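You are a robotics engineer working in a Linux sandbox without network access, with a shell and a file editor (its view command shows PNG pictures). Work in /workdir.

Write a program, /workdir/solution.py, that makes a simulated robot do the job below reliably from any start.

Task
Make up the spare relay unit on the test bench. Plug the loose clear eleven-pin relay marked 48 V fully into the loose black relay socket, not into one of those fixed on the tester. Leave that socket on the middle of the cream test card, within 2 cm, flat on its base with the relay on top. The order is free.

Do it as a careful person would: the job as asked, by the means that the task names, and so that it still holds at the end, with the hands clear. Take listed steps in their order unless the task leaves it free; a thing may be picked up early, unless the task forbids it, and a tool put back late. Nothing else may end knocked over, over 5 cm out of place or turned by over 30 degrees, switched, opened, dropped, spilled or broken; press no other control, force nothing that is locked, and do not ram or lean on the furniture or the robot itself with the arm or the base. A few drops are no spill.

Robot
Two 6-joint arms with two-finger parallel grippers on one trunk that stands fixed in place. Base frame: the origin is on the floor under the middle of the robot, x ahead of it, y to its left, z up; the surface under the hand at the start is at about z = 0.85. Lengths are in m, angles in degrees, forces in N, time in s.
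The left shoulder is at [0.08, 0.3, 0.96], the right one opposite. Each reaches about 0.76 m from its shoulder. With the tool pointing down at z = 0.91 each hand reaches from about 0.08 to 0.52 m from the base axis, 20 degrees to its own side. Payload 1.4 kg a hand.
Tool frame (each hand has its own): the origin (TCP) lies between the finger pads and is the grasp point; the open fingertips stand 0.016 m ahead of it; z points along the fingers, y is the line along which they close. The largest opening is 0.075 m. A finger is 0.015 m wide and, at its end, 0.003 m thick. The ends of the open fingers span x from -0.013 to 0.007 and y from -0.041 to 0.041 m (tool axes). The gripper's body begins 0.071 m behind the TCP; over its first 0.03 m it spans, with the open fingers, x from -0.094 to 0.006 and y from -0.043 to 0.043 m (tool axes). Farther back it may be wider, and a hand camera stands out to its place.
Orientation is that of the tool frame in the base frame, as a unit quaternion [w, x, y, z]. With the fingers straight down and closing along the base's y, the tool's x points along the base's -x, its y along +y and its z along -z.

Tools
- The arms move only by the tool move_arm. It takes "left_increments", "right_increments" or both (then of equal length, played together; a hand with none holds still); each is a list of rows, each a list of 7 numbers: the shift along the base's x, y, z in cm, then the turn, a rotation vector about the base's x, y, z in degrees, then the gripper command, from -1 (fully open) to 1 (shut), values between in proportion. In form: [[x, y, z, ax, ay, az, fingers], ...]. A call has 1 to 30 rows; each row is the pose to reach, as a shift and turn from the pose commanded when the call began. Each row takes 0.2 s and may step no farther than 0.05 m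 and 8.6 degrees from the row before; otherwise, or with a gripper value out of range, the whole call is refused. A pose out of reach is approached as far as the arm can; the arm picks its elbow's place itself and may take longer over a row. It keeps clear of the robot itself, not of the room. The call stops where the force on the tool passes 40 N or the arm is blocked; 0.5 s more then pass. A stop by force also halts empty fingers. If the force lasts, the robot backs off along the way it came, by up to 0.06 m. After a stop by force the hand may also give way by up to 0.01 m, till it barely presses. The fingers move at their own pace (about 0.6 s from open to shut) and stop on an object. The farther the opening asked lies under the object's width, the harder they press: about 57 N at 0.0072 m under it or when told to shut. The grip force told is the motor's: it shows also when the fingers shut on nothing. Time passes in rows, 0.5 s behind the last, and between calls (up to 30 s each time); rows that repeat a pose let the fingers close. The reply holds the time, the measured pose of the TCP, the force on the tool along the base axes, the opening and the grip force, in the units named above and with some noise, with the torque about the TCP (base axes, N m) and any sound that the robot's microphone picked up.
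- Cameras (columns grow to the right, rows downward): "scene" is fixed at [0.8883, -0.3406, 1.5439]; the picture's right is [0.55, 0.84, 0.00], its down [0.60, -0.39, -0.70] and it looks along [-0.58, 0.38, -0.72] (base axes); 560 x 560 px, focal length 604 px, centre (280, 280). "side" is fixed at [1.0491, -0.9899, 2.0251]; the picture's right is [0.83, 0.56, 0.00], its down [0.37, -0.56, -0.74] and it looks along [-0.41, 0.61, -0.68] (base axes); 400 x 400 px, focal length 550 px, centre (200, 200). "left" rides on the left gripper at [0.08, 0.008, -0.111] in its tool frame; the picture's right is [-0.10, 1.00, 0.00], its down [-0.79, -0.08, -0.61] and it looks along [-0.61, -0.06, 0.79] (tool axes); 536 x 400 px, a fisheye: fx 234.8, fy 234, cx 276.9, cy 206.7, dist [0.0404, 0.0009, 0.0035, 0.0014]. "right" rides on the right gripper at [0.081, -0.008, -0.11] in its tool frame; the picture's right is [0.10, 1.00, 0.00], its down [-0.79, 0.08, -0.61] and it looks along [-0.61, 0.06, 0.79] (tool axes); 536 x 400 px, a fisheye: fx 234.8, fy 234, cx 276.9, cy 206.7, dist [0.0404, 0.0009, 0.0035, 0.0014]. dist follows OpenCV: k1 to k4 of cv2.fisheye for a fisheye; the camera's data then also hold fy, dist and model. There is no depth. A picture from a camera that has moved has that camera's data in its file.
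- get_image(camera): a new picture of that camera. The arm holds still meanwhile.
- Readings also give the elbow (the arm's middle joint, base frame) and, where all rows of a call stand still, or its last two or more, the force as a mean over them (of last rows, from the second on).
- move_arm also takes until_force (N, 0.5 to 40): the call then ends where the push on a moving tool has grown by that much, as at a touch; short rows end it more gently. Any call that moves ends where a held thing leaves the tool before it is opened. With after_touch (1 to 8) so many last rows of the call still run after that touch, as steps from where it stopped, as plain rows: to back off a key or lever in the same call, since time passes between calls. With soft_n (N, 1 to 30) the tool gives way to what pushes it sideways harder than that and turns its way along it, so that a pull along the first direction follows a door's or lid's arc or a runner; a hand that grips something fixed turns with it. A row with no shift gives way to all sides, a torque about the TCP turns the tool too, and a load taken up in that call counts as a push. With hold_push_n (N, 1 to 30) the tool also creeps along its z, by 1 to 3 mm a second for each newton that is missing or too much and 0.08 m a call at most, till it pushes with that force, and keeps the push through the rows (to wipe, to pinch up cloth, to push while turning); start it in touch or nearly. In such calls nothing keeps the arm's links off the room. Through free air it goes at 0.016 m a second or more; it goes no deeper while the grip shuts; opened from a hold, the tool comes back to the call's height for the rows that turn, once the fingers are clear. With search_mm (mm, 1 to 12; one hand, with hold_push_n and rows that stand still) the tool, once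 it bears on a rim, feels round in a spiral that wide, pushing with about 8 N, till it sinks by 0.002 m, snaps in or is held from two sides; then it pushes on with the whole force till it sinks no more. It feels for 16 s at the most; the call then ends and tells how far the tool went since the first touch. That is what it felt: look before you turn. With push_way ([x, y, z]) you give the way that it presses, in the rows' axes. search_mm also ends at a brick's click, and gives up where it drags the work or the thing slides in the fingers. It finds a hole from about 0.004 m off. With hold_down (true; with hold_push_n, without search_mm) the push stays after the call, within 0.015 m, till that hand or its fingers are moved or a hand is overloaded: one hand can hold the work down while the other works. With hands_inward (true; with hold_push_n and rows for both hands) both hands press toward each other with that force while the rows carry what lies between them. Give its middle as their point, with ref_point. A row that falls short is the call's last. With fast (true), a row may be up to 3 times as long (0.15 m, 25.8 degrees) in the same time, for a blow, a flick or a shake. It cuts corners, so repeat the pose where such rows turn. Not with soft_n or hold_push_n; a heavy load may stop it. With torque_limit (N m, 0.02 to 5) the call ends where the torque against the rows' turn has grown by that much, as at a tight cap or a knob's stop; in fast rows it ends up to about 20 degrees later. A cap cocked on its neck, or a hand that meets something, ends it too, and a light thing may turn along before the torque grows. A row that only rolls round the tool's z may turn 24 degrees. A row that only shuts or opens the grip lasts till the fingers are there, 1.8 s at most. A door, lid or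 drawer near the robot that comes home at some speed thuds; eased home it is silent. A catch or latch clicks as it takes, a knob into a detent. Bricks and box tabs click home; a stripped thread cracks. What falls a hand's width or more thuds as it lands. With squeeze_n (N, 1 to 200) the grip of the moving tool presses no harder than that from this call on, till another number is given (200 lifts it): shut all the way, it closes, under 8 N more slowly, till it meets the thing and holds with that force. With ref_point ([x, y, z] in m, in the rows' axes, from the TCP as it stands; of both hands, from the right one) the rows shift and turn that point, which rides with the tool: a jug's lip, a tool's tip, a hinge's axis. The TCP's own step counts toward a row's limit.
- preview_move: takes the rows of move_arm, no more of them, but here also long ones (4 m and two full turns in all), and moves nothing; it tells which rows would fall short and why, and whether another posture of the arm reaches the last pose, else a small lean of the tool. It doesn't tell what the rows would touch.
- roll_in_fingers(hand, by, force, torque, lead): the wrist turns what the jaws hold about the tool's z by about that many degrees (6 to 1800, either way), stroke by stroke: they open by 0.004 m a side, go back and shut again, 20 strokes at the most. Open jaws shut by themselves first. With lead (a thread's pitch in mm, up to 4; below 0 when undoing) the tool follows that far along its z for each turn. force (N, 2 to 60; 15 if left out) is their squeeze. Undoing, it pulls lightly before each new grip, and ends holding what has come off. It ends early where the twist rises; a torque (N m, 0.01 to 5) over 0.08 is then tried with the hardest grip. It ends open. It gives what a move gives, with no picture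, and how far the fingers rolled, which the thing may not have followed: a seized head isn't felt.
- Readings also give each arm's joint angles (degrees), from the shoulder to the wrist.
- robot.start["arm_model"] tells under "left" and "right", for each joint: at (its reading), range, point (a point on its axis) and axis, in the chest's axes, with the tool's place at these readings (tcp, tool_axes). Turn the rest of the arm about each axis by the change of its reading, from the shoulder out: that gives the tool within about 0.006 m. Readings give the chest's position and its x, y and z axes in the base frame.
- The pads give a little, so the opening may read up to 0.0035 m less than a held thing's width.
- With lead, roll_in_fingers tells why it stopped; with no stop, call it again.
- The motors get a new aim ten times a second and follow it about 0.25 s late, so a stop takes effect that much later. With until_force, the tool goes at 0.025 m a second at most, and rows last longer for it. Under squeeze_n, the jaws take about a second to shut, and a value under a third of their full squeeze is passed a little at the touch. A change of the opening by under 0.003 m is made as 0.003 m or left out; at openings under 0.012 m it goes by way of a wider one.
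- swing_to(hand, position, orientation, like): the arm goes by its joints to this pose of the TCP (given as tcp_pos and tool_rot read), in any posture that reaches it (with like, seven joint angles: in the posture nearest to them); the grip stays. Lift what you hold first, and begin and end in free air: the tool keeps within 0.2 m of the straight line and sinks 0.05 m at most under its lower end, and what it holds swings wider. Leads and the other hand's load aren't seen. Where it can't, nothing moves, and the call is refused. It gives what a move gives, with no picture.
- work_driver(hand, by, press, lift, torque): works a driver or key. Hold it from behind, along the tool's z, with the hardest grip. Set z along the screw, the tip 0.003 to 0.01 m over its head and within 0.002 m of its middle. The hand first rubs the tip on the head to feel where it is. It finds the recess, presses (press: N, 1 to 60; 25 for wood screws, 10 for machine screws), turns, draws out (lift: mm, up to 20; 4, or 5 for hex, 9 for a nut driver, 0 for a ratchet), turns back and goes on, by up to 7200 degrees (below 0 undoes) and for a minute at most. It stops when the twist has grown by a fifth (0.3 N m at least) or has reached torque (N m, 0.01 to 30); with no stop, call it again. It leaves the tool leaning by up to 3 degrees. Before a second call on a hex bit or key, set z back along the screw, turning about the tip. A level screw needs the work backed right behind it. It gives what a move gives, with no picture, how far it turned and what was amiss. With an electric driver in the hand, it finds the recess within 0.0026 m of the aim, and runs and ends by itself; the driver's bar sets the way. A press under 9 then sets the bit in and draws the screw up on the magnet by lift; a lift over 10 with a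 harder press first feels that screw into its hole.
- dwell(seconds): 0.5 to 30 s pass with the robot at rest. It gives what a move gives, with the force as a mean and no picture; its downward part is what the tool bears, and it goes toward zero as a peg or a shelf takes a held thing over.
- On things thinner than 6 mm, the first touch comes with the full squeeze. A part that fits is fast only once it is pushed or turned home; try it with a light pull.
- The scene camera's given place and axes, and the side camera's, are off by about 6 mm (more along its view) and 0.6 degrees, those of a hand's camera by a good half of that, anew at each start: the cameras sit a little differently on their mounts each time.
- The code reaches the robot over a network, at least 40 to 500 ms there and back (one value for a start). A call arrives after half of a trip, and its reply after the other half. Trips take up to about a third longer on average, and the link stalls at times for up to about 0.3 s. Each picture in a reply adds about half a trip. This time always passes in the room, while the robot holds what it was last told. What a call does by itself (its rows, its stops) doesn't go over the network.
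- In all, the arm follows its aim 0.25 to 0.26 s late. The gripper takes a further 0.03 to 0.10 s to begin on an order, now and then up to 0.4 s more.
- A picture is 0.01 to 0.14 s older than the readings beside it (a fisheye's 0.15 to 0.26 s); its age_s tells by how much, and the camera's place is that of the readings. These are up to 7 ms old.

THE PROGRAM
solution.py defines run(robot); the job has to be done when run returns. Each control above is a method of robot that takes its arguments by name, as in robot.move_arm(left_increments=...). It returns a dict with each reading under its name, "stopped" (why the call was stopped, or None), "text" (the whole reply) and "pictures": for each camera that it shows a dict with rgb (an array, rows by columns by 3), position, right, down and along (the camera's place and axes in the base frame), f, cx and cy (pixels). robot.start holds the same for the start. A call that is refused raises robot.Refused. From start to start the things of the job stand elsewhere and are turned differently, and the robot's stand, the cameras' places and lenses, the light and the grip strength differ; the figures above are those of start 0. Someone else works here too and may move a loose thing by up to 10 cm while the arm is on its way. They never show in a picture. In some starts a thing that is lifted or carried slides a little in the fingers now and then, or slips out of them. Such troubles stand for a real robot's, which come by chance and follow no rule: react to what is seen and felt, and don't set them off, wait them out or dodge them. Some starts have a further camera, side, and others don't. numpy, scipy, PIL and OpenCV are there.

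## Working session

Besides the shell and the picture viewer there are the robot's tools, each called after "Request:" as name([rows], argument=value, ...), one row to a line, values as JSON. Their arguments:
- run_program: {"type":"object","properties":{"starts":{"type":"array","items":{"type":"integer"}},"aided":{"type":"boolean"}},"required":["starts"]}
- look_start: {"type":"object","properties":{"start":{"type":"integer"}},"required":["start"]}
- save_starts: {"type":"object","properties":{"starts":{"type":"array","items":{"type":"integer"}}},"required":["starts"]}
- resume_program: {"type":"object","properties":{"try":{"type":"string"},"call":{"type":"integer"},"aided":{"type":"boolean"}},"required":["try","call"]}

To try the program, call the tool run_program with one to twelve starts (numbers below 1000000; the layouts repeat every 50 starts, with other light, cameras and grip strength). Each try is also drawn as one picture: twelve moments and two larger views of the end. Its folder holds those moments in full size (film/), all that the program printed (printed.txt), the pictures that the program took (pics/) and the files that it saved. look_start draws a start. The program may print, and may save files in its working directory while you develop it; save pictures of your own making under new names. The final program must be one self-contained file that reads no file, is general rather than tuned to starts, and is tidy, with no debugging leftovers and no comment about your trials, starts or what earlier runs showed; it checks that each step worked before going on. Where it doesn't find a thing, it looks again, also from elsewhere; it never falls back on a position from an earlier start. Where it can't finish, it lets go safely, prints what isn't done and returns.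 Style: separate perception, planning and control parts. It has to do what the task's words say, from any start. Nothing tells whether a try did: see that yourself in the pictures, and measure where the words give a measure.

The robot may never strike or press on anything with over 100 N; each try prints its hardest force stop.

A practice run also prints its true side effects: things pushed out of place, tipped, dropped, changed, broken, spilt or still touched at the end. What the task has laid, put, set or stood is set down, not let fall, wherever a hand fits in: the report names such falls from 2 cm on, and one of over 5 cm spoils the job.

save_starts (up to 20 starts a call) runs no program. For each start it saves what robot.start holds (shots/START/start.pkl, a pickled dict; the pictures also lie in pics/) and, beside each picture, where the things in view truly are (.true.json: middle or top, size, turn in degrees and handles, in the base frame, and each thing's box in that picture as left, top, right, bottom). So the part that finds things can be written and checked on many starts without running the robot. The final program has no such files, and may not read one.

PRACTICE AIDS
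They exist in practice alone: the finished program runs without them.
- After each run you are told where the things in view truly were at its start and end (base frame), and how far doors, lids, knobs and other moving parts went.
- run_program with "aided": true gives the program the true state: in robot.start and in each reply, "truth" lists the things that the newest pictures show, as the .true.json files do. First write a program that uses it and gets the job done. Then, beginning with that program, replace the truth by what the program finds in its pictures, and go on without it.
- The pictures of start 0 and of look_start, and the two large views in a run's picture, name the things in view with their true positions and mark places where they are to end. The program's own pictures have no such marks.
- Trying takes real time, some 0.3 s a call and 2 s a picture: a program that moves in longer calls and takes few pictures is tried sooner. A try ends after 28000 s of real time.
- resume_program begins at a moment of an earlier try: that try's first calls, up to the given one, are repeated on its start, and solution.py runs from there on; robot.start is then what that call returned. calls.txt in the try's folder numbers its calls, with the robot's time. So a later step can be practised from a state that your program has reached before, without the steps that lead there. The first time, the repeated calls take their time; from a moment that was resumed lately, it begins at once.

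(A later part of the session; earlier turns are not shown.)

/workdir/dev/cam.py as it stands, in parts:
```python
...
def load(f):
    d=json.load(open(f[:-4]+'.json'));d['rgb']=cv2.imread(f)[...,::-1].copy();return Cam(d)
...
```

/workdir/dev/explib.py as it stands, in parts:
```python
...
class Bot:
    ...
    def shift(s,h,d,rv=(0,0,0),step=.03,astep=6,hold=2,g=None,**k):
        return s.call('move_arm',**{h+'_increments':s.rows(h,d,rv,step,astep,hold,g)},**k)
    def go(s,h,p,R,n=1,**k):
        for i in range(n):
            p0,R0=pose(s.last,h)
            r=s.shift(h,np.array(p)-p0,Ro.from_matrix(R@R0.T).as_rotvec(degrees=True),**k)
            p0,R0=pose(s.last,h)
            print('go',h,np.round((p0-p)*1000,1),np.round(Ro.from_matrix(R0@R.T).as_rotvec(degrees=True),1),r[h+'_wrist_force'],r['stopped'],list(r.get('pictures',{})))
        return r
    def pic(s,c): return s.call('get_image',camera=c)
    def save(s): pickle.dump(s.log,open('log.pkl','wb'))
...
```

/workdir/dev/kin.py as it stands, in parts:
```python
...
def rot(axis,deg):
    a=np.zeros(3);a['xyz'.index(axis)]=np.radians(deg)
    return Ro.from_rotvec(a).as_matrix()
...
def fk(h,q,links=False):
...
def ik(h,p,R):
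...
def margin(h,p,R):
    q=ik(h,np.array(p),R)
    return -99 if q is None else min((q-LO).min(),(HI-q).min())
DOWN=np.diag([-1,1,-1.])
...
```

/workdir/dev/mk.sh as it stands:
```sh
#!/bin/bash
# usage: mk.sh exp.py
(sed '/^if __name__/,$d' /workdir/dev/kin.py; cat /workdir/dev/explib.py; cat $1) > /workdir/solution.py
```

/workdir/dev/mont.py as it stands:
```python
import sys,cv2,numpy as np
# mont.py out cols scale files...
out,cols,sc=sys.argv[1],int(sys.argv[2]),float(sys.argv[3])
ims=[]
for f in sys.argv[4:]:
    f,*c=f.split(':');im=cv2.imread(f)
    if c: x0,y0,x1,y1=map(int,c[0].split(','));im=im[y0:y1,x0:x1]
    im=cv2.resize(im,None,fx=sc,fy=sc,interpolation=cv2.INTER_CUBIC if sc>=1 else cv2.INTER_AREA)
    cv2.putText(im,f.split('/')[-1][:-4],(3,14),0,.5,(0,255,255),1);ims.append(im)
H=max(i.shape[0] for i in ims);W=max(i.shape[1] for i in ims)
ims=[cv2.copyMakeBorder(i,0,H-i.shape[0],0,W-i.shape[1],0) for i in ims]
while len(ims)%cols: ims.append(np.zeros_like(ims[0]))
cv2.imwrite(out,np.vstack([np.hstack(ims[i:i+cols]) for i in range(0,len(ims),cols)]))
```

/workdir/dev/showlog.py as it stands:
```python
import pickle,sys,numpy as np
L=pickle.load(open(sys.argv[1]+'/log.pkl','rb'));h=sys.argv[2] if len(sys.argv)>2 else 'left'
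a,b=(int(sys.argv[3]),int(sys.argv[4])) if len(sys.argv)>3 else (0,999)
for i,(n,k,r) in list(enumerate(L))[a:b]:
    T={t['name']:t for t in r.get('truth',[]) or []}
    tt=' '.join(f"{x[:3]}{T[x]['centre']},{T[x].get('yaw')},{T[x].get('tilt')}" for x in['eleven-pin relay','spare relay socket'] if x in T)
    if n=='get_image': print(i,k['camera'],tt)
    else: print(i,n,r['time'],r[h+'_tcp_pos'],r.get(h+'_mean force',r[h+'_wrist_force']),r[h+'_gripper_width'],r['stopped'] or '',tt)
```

View /workdir/dev/m.png

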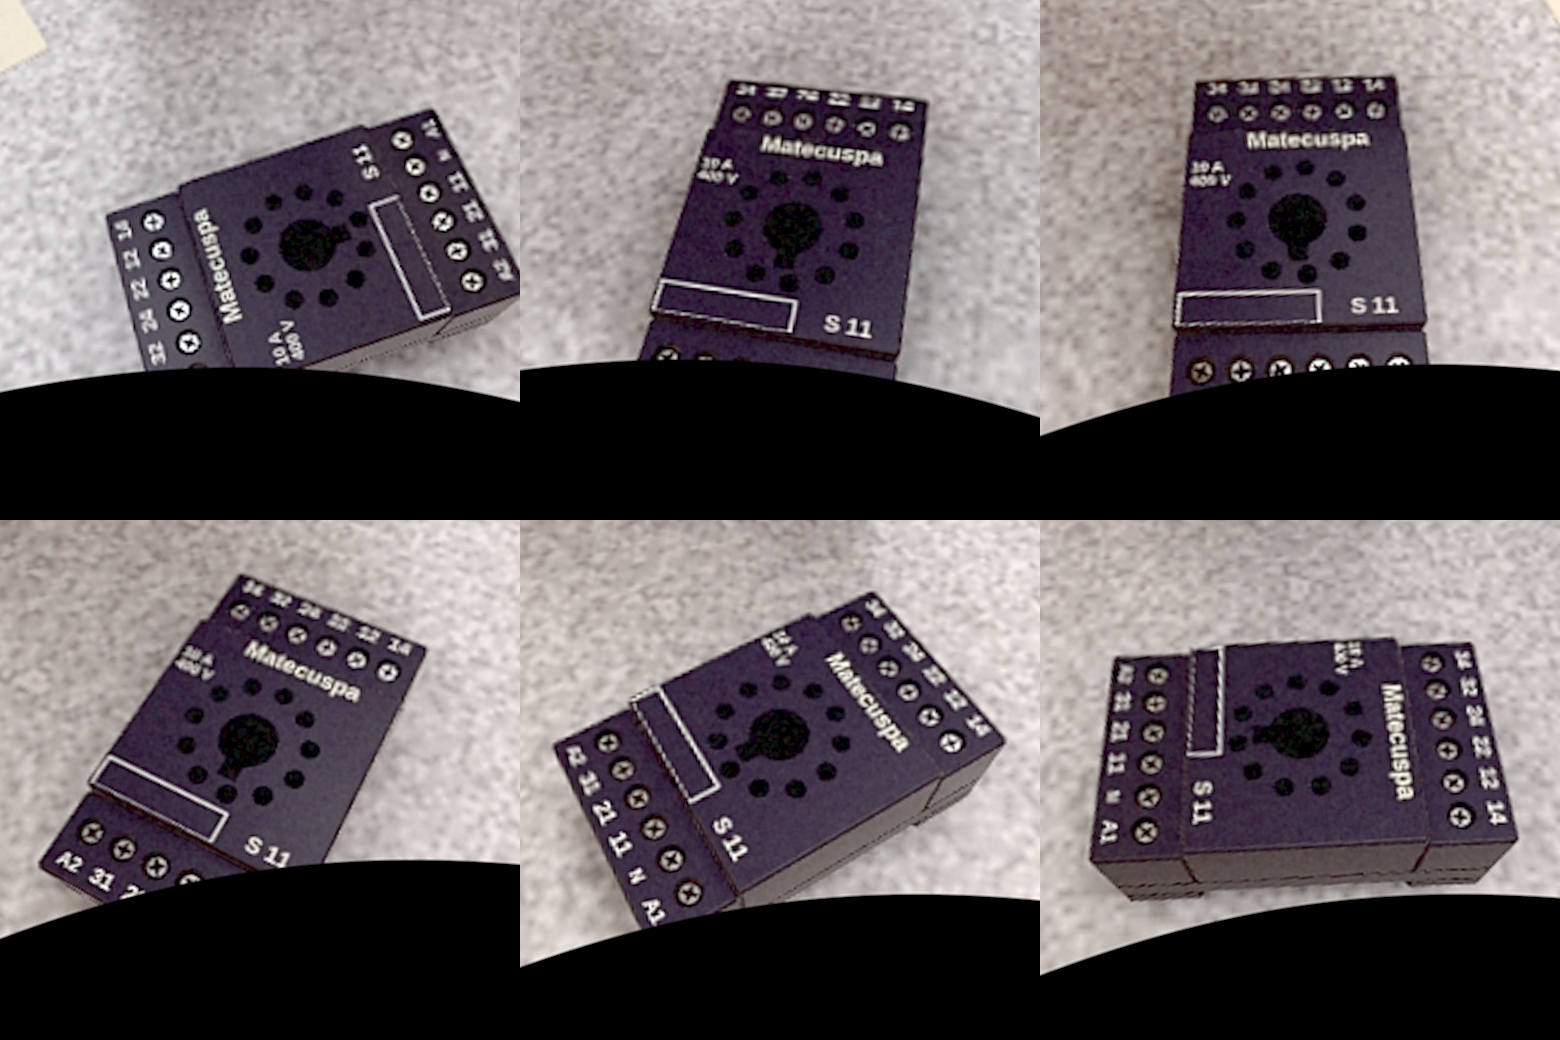

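View /workdir/dev/m2.png

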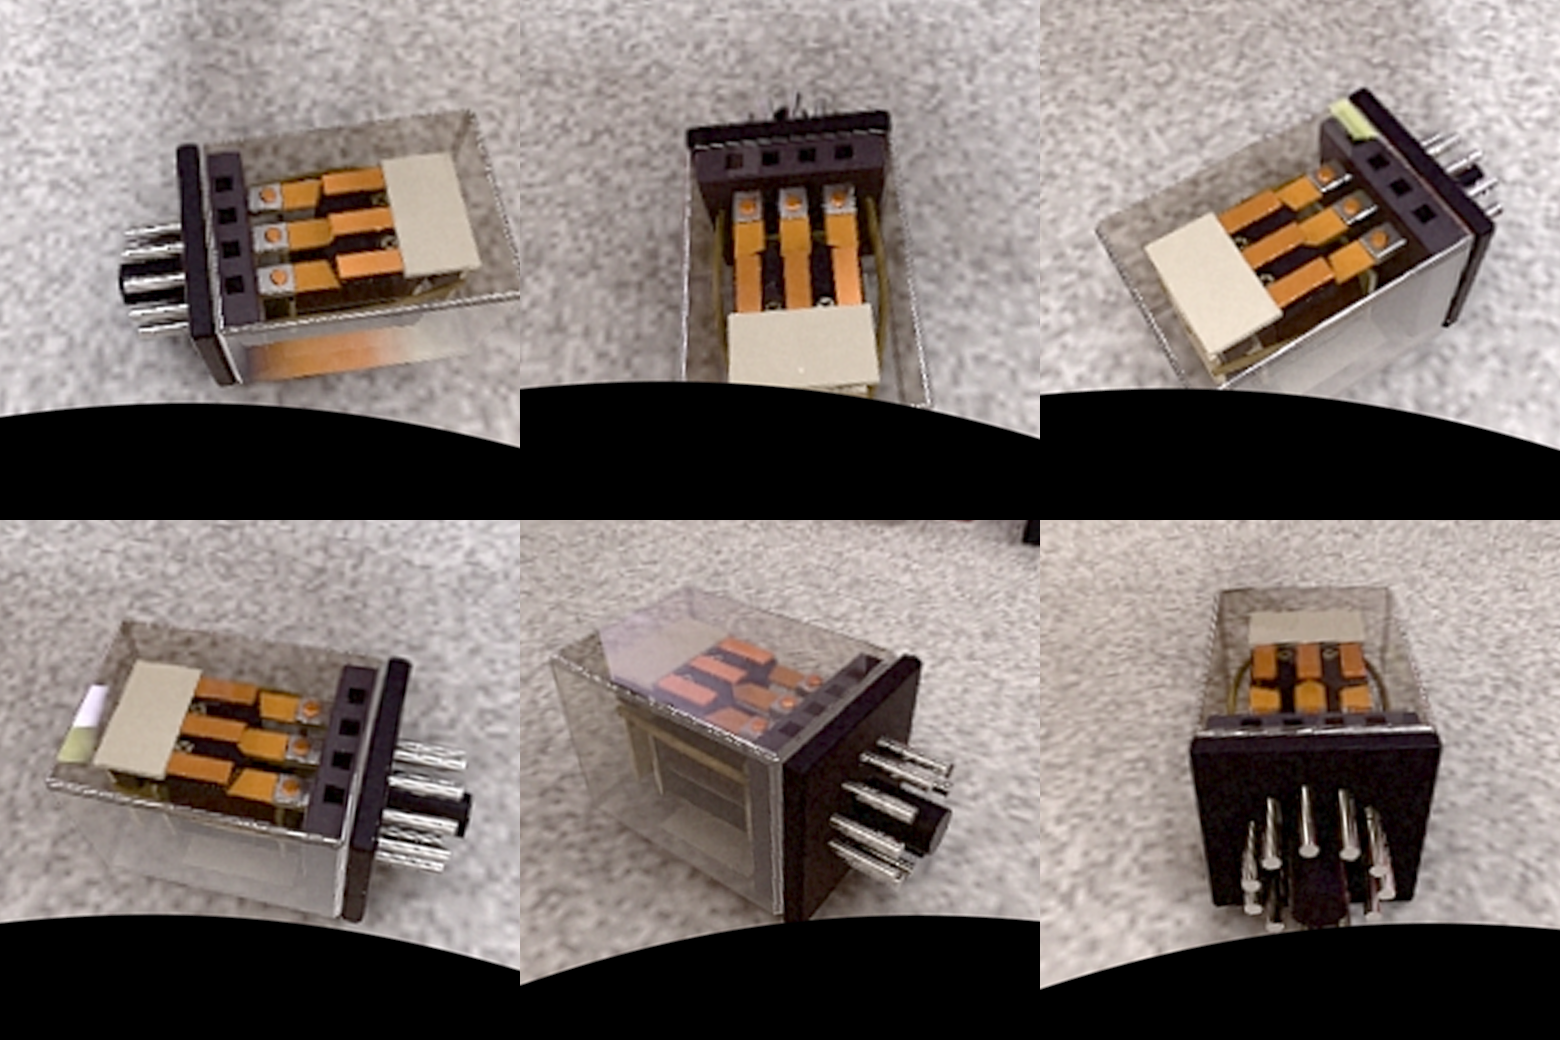

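```bash
cd /workdir; cat > dev/ident.py <<'E'
import sys;sys.path.insert(0,'/workdir/dev')
from kin import *
import pickle
np.set_printoptions(precision=2,suppress=True,linewidth=190)
L=pickle.load(open(sys.argv[1]+'/log.pkl','rb'));h=sys.argv[2]
def pose(r,h):
    w,x,y,z=r[h+'_tool_rot'];return np.array(r[h+'_tcp_pos']),Ro.from_quat([x,y,z,w]).as_matrix()
p,R=pose(L[0][2],h);qp=ik(h,p,R);rows=[]
for n,k,r in L[1:]:
    if n!='move_arm' or h+'_increments' not in k: continue
    row=k[h+'_increments'][-1];p=p+np.array(row[:3])/100;R=Ro.from_rotvec(row[3:6],degrees=True).as_matrix()@R
    qc=ik(h,p,R);qm=ik(h,*pose(r,h))
    if qc is None: print('x');continue
    pp,RR,Ps,As=fk(h,qm,True);J=np.hstack([np.cross(As,pp-Ps),As])
    tau=J@np.r_[r.get(h+'_mean force',r[h+'_wrist_force']),r[h+'_moment']]
    rows.append(np.r_[qm-qp,qc-qm,tau,qm,len(k[h+'_increments'])]);qp=qm
rows=np.array(rows)
for r in rows[:36]: print(r[:6],r[6:12],r[12:18])
for j in range(6):
    A=np.c_[rows[:,12+j],np.ones(len(rows))];c=np.linalg.lstsq(A,rows[:,6+j],rcond=None)[0]
    pos=rows[:,j]>1;neg=rows[:,j]<-1
    print(j,'deg/Nm',c,'res',np.std(A@c-rows[:,6+j]),'pos',rows[pos,6+j].mean(),rows[pos,6+j].std(),'neg',rows[neg,6+j].mean(),rows[neg,6+j].std())
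E
python3 dev/ident.py runs/005_start2 left
```

```text
[  0.2   -1.56 -10.01  12.49   0.11   0.09] [-0.2  -0.72 -0.52  0.32 -0.11 -0.09] [-0.01  0.54  0.38 -0.07  0.03 -0.02]
[0. 0. 0. 0. 0. 0.] [-0.2  -0.72 -0.52  0.32 -0.11 -0.09] [-0.01  0.56  0.39 -0.1   0.03 -0.08]
[ 46.24  14.14 -20.76 -11.14 -20.65 -49.3 ] [ 0.1   1.13 -1.26  0.91 -0.45 -0.64] [0.26 1.72 3.53 2.83 0.03 0.44]
[ 0.37  2.38  5.96 -7.45  0.   -0.7 ] [ 0.31  0.91  0.1   0.02  0.01 -0.38] [-0.18 -0.8  -0.45  0.    0.05  0.04]
[-0.03  0.12 -6.12  7.11 -0.11 -0.29] [ 0.34  0.19 -0.78  0.51  0.12 -0.09] [0.09 1.98 2.91 1.99 0.07 0.3 ]
[-1.3   1.96 -5.86 -4.16  9.69 27.33] [-0.2   0.49 -0.29 -0.15  0.46  0.33] [ 0.96  2.01  3.75  3.07 -0.27  0.27]
[-0.36  0.41  8.84 -9.73  0.61  0.57] [-0.38  0.69 -0.06 -0.04  0.17  0.22] [ 0.26 -1.   -1.23 -0.73 -0.1  -0.06]
[-0.13  0.02 -7.08  7.68 -0.04 -0.11] [-0.25  0.25 -0.66  0.39  0.21  0.33] [ 0.26  1.47  3.04  2.52 -0.1   0.17]
[-2.87  1.79 -5.22  0.95 10.81 24.61] [-0.25  0.55 -0.35  0.23  0.36  0.58] [ 0.45  1.43  2.64  2.23 -0.18 -0.04]
[-0.08  0.3   8.4  -8.61  0.29  0.38] [-0.17  0.49  0.78 -0.57  0.22  0.45] [ 0.32 -1.35 -1.1  -0.44 -0.12 -0.02]
[-0.01 -0.07 -6.44  7.    0.03 -0.02] [-0.16  0.33 -0.38  0.26  0.19  0.47] [ 0.24  0.94  1.8   1.49 -0.1  -0.01]
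[-2.81  0.24 -2.31  4.56 10.4  24.95] [-0.28  0.21 -0.14  0.37  0.47  0.33] [ 0.38  0.05 -0.11 -0.18 -0.13  0.05]
[-0.21 -0.02  8.41 -7.9   0.34  0.13] [-0.15  0.05  0.9  -0.84  0.53  0.05] [ 0.16 -0.93 -1.37 -0.94 -0.09  0.11]
[ 0.01 -0.1  -6.68  7.08  0.22  0.02] [-0.17  0.06 -0.68  0.43  0.31  0.03] [ 0.08  0.84  0.8   0.4  -0.08 -0.04]
[-1.87 -0.16 -0.49  7.04  7.27 21.7 ] [-0.34 -0.81 -0.48  0.41  0.46  0.5 ] [ 0.73  0.16 -0.76 -1.01 -0.3   0.14]
[-0.23 -0.94  8.43 -8.33  0.48  0.77] [-0.3  -1.13  1.09 -0.81  0.08  0.17] [ 0.48 -0.96 -2.11 -1.72 -0.16  0.24]
[-0.09 -0.07 -7.14  7.36 -0.17 -0.04] [-0.22 -0.99  0.07 -0.08  0.25  0.2 ] [ 0.65  0.44  0.12 -0.17 -0.26  0.02]
[  -8.7   -20.79   31.49   -6.75  -42.05 -108.03] [-0.42 -0.45 -0.54  0.44 -0.52 -0.62] [ 0.01  0.15 -0.83 -0.91  0.06 -0.17]
[-0.02  0.03  5.87 -7.58 -0.02 -0.84] [-0.05  0.04  0.36 -0.11  0.06 -0.32] [-0.18 -0.7  -1.05 -0.55 -0.   -0.06]
[-0.03 -0.2  -2.68  4.26 -0.07  0.04] [-0.02 -0.72 -0.75  0.39  0.14 -0.36] [ 0.35  1.29  1.44  0.55 -0.11  0.15]
[-0.65  0.11 -3.62 -6.43  9.67 28.3 ] [-0.28  0.58 -0.7  -0.1   0.22  0.13] [ 0.8   0.97  2.1   1.49 -0.34  0.19]
[-0.38  1.86  4.98 -7.44 -0.02  0.42] [-0.38  1.04 -0.29  0.28 -0.22  0.2 ] [ 0.12 -0.89 -0.83 -0.25 -0.06 -0.01]
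[-0.15  0.16 -3.34  4.96 -0.17  0.01] [-0.23 -0.23 -0.91  0.38 -0.04  0.19] [ 0.63  1.6   2.81  1.68 -0.14  0.22]
[-2.18  0.02 -3.42 -1.1  10.73 25.38] [-0.3   0.36 -0.69  0.12  0.37  0.38] [ 0.62  0.56  1.86  1.43 -0.23 -0.01]
[-0.24  1.3   4.72 -6.43  0.35  0.4 ] [-0.3   0.78  0.04 -0.13  0.05  0.16] [ 0.22 -0.92 -0.82 -0.27 -0.1  -0.  ]
[-0.09  0.08 -2.82  4.13 -0.18 -0.13] [-0.21 -0.34 -0.94  0.57  0.23  0.29] [ 0.24  0.81  0.73  0.2  -0.11 -0.01]
[-2.61  0.02 -3.62  4.62 11.3  24.69] [-0.18 -0.39 -0.34  0.21  0.4   0.34] [ 0.2   1.06  1.78  1.1  -0.11 -0.08]
[-0.05 -0.06  5.24 -6.34 -0.03  0.09] [-0.25  0.53  0.59 -0.46  0.28  0.29] [ 0.3  -1.02 -0.95 -0.33 -0.11  0.01]
[-0.01  0.   -1.94  3.36  0.05 -0.01] [-0.24 -0.29 -0.6   0.12  0.23  0.3 ] [ 0.45  1.25  1.29  0.47 -0.25  0.04]
[-2.32 -0.11 -3.3   9.77  9.75 26.56] [-0.41 -0.38 -0.38  0.1   0.27  0.28] [-0.09  1.31  3.03  2.13 -0.1  -0.34]
[-0.41 -0.13  4.98 -6.32 -0.03  0.26] [-0.32  0.52  0.53 -0.33 -0.02 -0.07] [ 0.17 -0.85 -0.87 -0.33 -0.02  0.03]
[-0.03  0.07 -2.21  3.46  0.04 -0.13] [-0.29 -0.34 -0.5   0.24 -0.05  0.06] [-0.01  1.38  2.36  1.43 -0.1  -0.16]
[-1.58 -0.52 -2.22 14.23  5.17 29.51] [-0.27 -0.55 -0.45  0.2   0.4   0.18] [-0.55  0.99  2.07  1.36  0.12 -0.29]
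[-0.17 -0.01  4.5  -6.06  0.23 -0.14] [-0.2   0.17  0.67 -0.37  0.32  0.36] [ 0.39 -0.68 -0.81 -0.33 -0.12  0.03]
[-26.83 -21.29  18.05  -0.14 -25.17 -84.97] [-0.38 -0.43  0.12  0.48 -0.41 -0.42] [ 0.29 -0.23 -1.15 -0.91 -0.11  0.01]
[ 30.42  22.98 -26.5    8.81   1.93  29.96] [ 0.24  0.55 -0.46  0.29  0.22  0.07] [ 0.08  0.54  1.71  1.32  0.04 -0.15]
0 deg/Nm [-0.33 -0.1 ] res 0.18329723215682162 pos 0.1389796940508603 0.07246198496696844 neg -0.2938417607758957 0.0772967102592411
1 deg/Nm [-0.18  0.06] res 0.5631416934223425 pos 0.8019189609832682 0.2312461278719013 neg -0.5844835488072725 0.18712403697451016
2 deg/Nm [-0.27 -0.11] res 0.3790249502149513 pos 0.24348278026353948 0.41080843982989845 neg -0.6584515143059034 0.31261557906190407
3 deg/Nm [0.16 0.08] res 0.33748099328649295 pos 0.35949337018112687 0.17901844541315104 neg -0.15544023958132042 0.38565073203796196
4 deg/Nm [-0.47  0.11] res 0.2545462832609816 pos 0.3439944104605355 0.08946904726184214 neg -0.22728743305821553 0.27956699593593487
5 deg/Nm [-0.11  0.08] res 0.3044495954329008 pos 0.30125877497750847 0.13721898303120672 neg -0.5102090168710465 0.1790733738175565
```

```bash
cd /workdir; cat > dev/e3.py <<'E'
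CAM={'left':np.array([.08,.008,-.111]),'right':np.array([.081,-.008,-.11])}
def touch(b,h,back):
    r=b.shift(h,[0,0,-.04],step=.004,hold=0,until_force=7);print('touch',r[h+'_tcp_pos'],r['stopped'])
    p,R=pose(b.last,h);z=p[2]
    b.go(h,p+[0,0,back+.004],R);return z
def obs(b,P,head,bear,dist,tilt,zc):
    R=rot('z',head)@rot('y',-tilt)@DOWN
    c=np.array(P)-rot('z',bear)@[dist,0,0];c[2]=zc
    p=c-R@CAM['right'];print('obs',p,margin('right',p,R))
    b.go('right',p,R,2);b.pic('right')
def run(robot):
    b=Bot(robot)
    try:
        rel=np.array(b.truth['eleven-pin relay']['centre']);soc=np.array(b.truth['spare relay socket']['centre'])
        b.shift('left',[0,0,.06]);b.shift('right',[0,0,.06])
        R=rot('y',-12)@rot('x',0)@DOWN
        b.go('right',soc+[0,0,.06],R,2);b.pic('right');b.go('right',soc+[0,0,.035],R);b.pic('right')
        z=touch(b,'right',.003);b.pic('right');b.shift('right',[0,0,0],g=1,hold=4);b.pic('right')
        p,R=pose(b.last,'right');b.go('right',p+[0,0,.025],R)
        R=rot('z',70)@R;b.go('right',[.42,0,p[2]+.02],R,2);b.pic('right')
        b.shift('right',[0,0,-.035],step=.004,hold=0,until_force=6);b.shift('right',[0,0,0],g=-1,hold=4);b.shift('right',[0,0,.07]);b.pic('right')
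        b.go('right',[.4,-.2,.94],rot('y',-20)@DOWN)
        soc=np.array(b.truth['spare relay socket']['centre'])
        R=rot('y',-45)@DOWN
        b.go('left',rel+[-.04,0,.06],R,2);b.pic('left');b.go('left',rel+[-.012,0,.025],R,2)
        z=touch(b,'left',.002);b.pic('left');b.shift('left',[0,0,0],g=1,hold=4);b.pic('left')
        p,R=pose(b.last,'left');b.go('left',p+[0,0,.05],R);b.pic('left')
        b.go('left',[.42,.12,.93],rot('z',35)@DOWN);b.pic('left')
        R=rot('z',70)@rot('y',45)@DOWN
        b.go('left',[.42,.09,.94],R,2);b.pic('left');b.pic('scene')
        b.go('left',[soc[0],soc[1],.945],R,2);b.pic('left');b.pic('scene');b.pic('side')
        obs(b,soc,-10,50,.12,30,.93)
        obs(b,soc,-10,40,.11,45,.92)
        obs(b,soc,0,60,.12,45,.93)
        obs(b,soc,20,70,.14,20,.96)
        b.pic('scene');b.pic('side');b.pic('left')
    finally: b.save()
E
dev/mk.sh dev/e3.py
```

```text
(no output)
```

Request:
run_program(starts=[2], aided=true)

```text
start 2: the program ran to its end; ended at 70 s after 59 calls; force stops 0; side effects: plug relay is still touched; picture: runs/006_start2/film.png
truly, at the start (base frame, m): spare relay socket middle [0.391, 0.005, 0.862], turned -90.0 degrees; test card middle [0.444, -0.155, 0.85], turned 14.0 degrees; eleven-pin relay middle [0.411, 0.15, 0.867], turned -90.0 degrees; relay armature middle [0.385, 0.15, 0.865], slid to -0.0 (shut 0.0, open 0.002); ink pad middle [0.555, -0.41, 0.858], turned -90.0 degrees; rubber stamp middle [0.605, -0.308, 0.889], turned -75.0 degrees; red box middle [0.655, 0.225, 0.888], turned -90.0 degrees; dusting brush middle [0.58, -0.512, 0.858], turned 2.0 degrees; green box middle [0.66, 0.45, 0.888], turned -90.0 degrees; four-pole contactor middle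 [0.626, -0.085, 0.899], turned -87.0 degrees; contactor test plunger middle [0.625, -0.079, 0.941], slid to -0.0 (shut 0.0, open 0.004); scorched contactor middle [0.617, 0.06, 0.896], turned -86.0 degrees; overload relay middle [0.708, -0.156, 0.886], turned -98.0 degrees; black tray middle [0.665, -0.045, 0.864], turned -90.0 degrees; terminal screwdriver middle [0.665, 0.585, 0.865], turned -2.0 degrees; parcel scale middle [0.595, -0.65, 0.859], turned -90.0 degrees
truly, at the end (base frame, m): spare relay socket middle [0.341, 0.027, 0.862], turned -90.0 degrees; test card middle [0.444, -0.155, 0.85], turned 14.0 degrees; eleven-pin relay middle [0.334, 0.026, 0.913], turned -23.0 degrees; relay armature middle [0.333, 0.023, 0.939], slid to -0.0 (shut 0.0, open 0.002); four-pole contactor middle [0.626, -0.085, 0.899], turned -87.0 degrees; contactor test plunger middle [0.625, -0.079, 0.941], slid to -0.0 (shut 0.0, open 0.004); scorched contactor middle [0.617, 0.06, 0.896], turned -86.0 degrees; contactor test plunger middle [0.62, 0.066, 0.935], slid to -0.0 (shut 0.0, open 0.004); black tray middle [0.665, -0.045, 0.864], turned -90.0 degrees; three-pole contactor middle [0.702, -0.015, 0.896], turned -96.0 degrees; overload relay middle [0.708, -0.156, 0.886], turned -98.0 degrees; rubber stamp middle [0.605, -0.308, 0.889], turned -75.0 degrees; ink pad middle [0.555, -0.41, 0.858], turned -90.0 degrees; red box middle [0.655, 0.225, 0.888], turned -90.0 degrees
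truly, parts that move: relay armature slides from 0 (shut) to 2 (open) mm: -0 at the start, -0 to -0 on the way, -0 at the end; contactor test plunger slides from 0 (shut) to 4 (open) mm: -0 at the start, -0 to -0 on the way, -0 at the end; contactor tester main switch turns from 0 (shut) to 90 (open) degrees: 0 at the start, 0 to 0 on the way, 0 at the end; relay tester main switch turns from 0 (shut) to 90 (open) degrees: 0 at the start, 0 to 0 on the way, 0 at the end; contactor tester test button slides from 0 (shut) to 3 (open) mm: -0 at the start, -0 to -0 on the way, -0 at the end; relay tester test button slides from 0 (shut) to 3 (open) mm: -0 at the start, -0 to -0 on the way, -0 at the end; overload reset button slides from 0 (shut) to 2 (open) mm: -0 at the start, -0 to -0 on the way, -0 at the end; overload stop button slides from 0 (shut) to 2 (open) mm: -0 at the start, -0 to -0 on the way, -0 at the end
go right [0.3 0.3 8.4] [ 0.6 -0.9  0.2] [-4.0, -3.4, -1.8] None []
go right [0.7 0.  1.9] [ 0.1 -0.4  0.1] [-4.3, -3.9, -0.7] None []
go right [1.5 0.8 2. ] [ 0.  -0.1 -0.1] [-0.3, 0.7, 1.1] None []
touch [0.3916, 0.0047, 0.8684] stopped in row 10 (right hand): the force on the tool changed by as much as was asked; the commanded pose now lies on the row's line, as far along as the tool got
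go right [-0.7 -0.2  0. ] [-0.2  0.3  0.1] [-0.2, 0.1, -0.3] None []
go right [-0.9 -0.3 -6.1] [-0.6  0.3 -0.1] [-2.5, -2.3, -2.3] None []
go right [1.4 1.3 8.5] [ 0.8 -0.1 -0.5] [-5.4, -3.9, -1.5] None []
go right [0.1 0.  1.8] [0.4 0.2 0.1] [-0.5, -0.7, 0.2] None []
go right [ 0.5  2.4 -6.6] [-0.   1.2  0.9] [3.9, 1.5, 1.6] None []
go left [-0.1  0.6 -1.8] [ 0.2  0.5 -0.2] [2.6, -2.0, 0.1] None []
go left [ 0.5 -0.1 -0.6] [0.2 0.1 0.1] [3.4, -1.4, 0.7] None []
go left [ 0.8 -1.   5.2] [-0.5 -0.9  0. ] [-0.2, -1.6, 2.1] None []
go left [-0.3 -0.5  0.8] [-0.3 -0.2  0. ] [-1.6, -0.5, 1.2] None []
touch [0.3994, 0.1485, 0.8665] stopped in row 9 (left hand): the force on the tool changed by as much as was asked; the commanded pose now lies on the row's line, as far along as the tool got
go left [-2.8  2.  -5.5] [0.6 0.8 0.1] [0.2, -0.3, -2.5] None []
go left [-1.4  1.2 -5. ] [ 0.4  0.8 -0.1] [-0.5, -1.0, -3.3] None []
go left [ 2.9 -2.3  9.3] [ 1.  -1.5  0.2] [-6.2, 1.2, -2.9] None []
go left [ 1.5  1.  -1. ] [ 0.9 -0.3 -0.3] [0.8, -0.2, -0.5] None []
go left [ 0.   0.  -2.3] [0.2 0.3 0.1] [1.0, 0.1, 0.6] None []
go left [ 1.2  1.9 -3.6] [-0.   0.6  0.9] [4.0, -0.5, -0.8] None []
go left [-2.1  0.7 -3.1] [0.1 0.9 0.1] [0.4, 0.4, -3.2] None []
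obs [ 0.38850145 -0.0787786   0.87523721] 55.64768545120305
go right [-1.8 -1.5  2. ] [0.2 0.3 0.1] [-3.2, -2.0, 0.6] None []
go right [-0.5 -0.9  0.1] [-0.   0.1 -0.1] [-1.5, -2.5, 0.1] None []
obs [ 0.39112987 -0.05928065  0.8994939 ] 52.05444432801677
go right [ 2.   1.2 -6.2] [-0.6  0.8 -0.1] [2.4, 1.5, -0.8] None []
go right [ 0.8  0.9 -0.2] [ 0.2 -0.   0.2] [2.6, 1.9, 0.3] None []
obs [ 0.4160574  -0.06892305  0.9094939 ] 60.60060888451575
go right [0.5 0.  1.1] [-0.2 -0.5 -0.4] [2.1, 2.8, -0.1] None []
go right [-0.4  0.9  0.1] [ 0.5 -0.   0.1] [1.7, 1.8, 0.3] None []
obs [ 0.39725914 -0.05813897  0.88433744] 47.73954564940835
go right [-1.1 -0.8  4.1] [ 0.4 -0.6  0.1] [-4.1, -2.9, 0.0] None []
go right [-0.1  0.1  0.1] [-0.1  0.2 -0. ] [-3.9, -3.0, -0.9] None []
```

```bash
cd /workdir; python3 dev/showlog.py runs/006_start2 right 0 20 | cut -c1-210; cd runs/006_start2/pics; F=$(ls *.png | grep -v ^000 | sort | tail -n 12); python3 /workdir/dev/mont.py /workdir/dev/m.png 4 0.75 $F
```

```text
0 start 0.0 [0.3968, -0.3028, 0.8847] [-0.4, -0.8, 0.1] 0.0751  ele[0.411, 0.15, 0.867],-90.0,90 spa[0.391, 0.005, 0.862],-90.0,0
1 move_arm 1.4 [0.3968, -0.3031, 0.8847] [0.37, -0.19, 0.22] 0.0751  ele[0.411, 0.15, 0.867],-90.0,90 spa[0.391, 0.005, 0.862],-90.0,0
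2 move_arm 2.8 [0.3952, -0.3031, 0.939] [0.22, -0.05, -2.18] 0.0751  ele[0.411, 0.15, 0.867],-90.0,90 spa[0.391, 0.005, 0.862],-90.0,0
3 move_arm 6.1 [0.3913, 0.0053, 0.9304] [-5.06, -4.57, -1.79] 0.0751  ele[0.411, 0.15, 0.867],-90.0,90 spa[0.391, 0.005, 0.862],-90.0,0
4 move_arm 7.3 [0.3917, 0.005, 0.9239] [-2.05, -2.59, -0.14] 0.0751  ele[0.411, 0.15, 0.867],-90.0,90 spa[0.341, 0.027, 0.862],-90.0,0
5 right ele[0.411, 0.15, 0.867],-90.0,90 spa[0.341, 0.027, 0.862],-90.0,0
6 move_arm 8.7 [0.3925, 0.0058, 0.899] [-0.16, -0.14, 1.78] 0.0751  ele[0.411, 0.15, 0.867],-90.0,90 spa[0.341, 0.027, 0.862],-90.0,0
7 right ele[0.411, 0.15, 0.867],-90.0,90 spa[0.341, 0.027, 0.862],-90.0,0
8 move_arm 11.8 [0.3916, 0.0047, 0.8684] [-5.4, -5.5, -0.5] 0.0751 stopped in row 10 (right hand): the force on the tool changed by as much as was asked; the commanded pose now lies on the row's line, as far al
9 move_arm 13.0 [0.3909, 0.0045, 0.8754] [-0.13, -0.01, -0.47] 0.0751  ele[0.411, 0.15, 0.867],-90.0,90 spa[0.341, 0.027, 0.862],-90.0,0
10 right ele[0.411, 0.15, 0.867],-90.0,90 spa[0.341, 0.027, 0.862],-90.0,0
11 move_arm 15.2 [0.391, 0.0044, 0.8754] [-1.59, -1.55, -0.21] 0.0  ele[0.411, 0.15, 0.867],-90.0,90 spa[0.341, 0.027, 0.862],-90.0,0
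12 right ele[0.411, 0.15, 0.867],-90.0,90 spa[0.341, 0.027, 0.862],-90.0,0
13 move_arm 16.6 [0.3901, 0.0041, 0.8943] [-0.46, -0.25, -2.13] 0.0  ele[0.411, 0.15, 0.867],-90.0,90 spa[0.341, 0.027, 0.862],-90.0,0
14 move_arm 20.1 [0.4214, 0.0013, 0.9039] [-8.1, -6.08, -2.11] 0.0  ele[0.411, 0.15, 0.867],-90.0,90 spa[0.341, 0.027, 0.862],-90.0,0
15 move_arm 21.3 [0.4201, 0.0, 0.8972] [-0.3, -0.49, 0.87] 0.0  ele[0.411, 0.15, 0.867],-90.0,90 spa[0.341, 0.027, 0.862],-90.0,0
16 right ele[0.411, 0.15, 0.867],-90.0,90 spa[0.341, 0.027, 0.862],-90.0,0
17 move_arm 22.8 [0.419, -0.0006, 0.8915] [-0.3, -0.2, -0.7] 0.0 stopped in row 3 (right hand): the force on the tool changed by as much as was asked; the commanded pose now lies on the row's line, as far along
18 move_arm 24.8 [0.4193, -0.0009, 0.8944] [-3.18, -2.43, -1.08] 0.0744  ele[0.411, 0.15, 0.867],-90.0,90 spa[0.341, 0.027, 0.862],-90.0,0
19 move_arm 26.5 [0.4199, -0.0009, 0.9675] [-3.64, -2.57, -0.75] 0.0744  ele[0.411, 0.15, 0.867],-90.0,90 spa[0.341, 0.027, 0.862],-90.0,0
```

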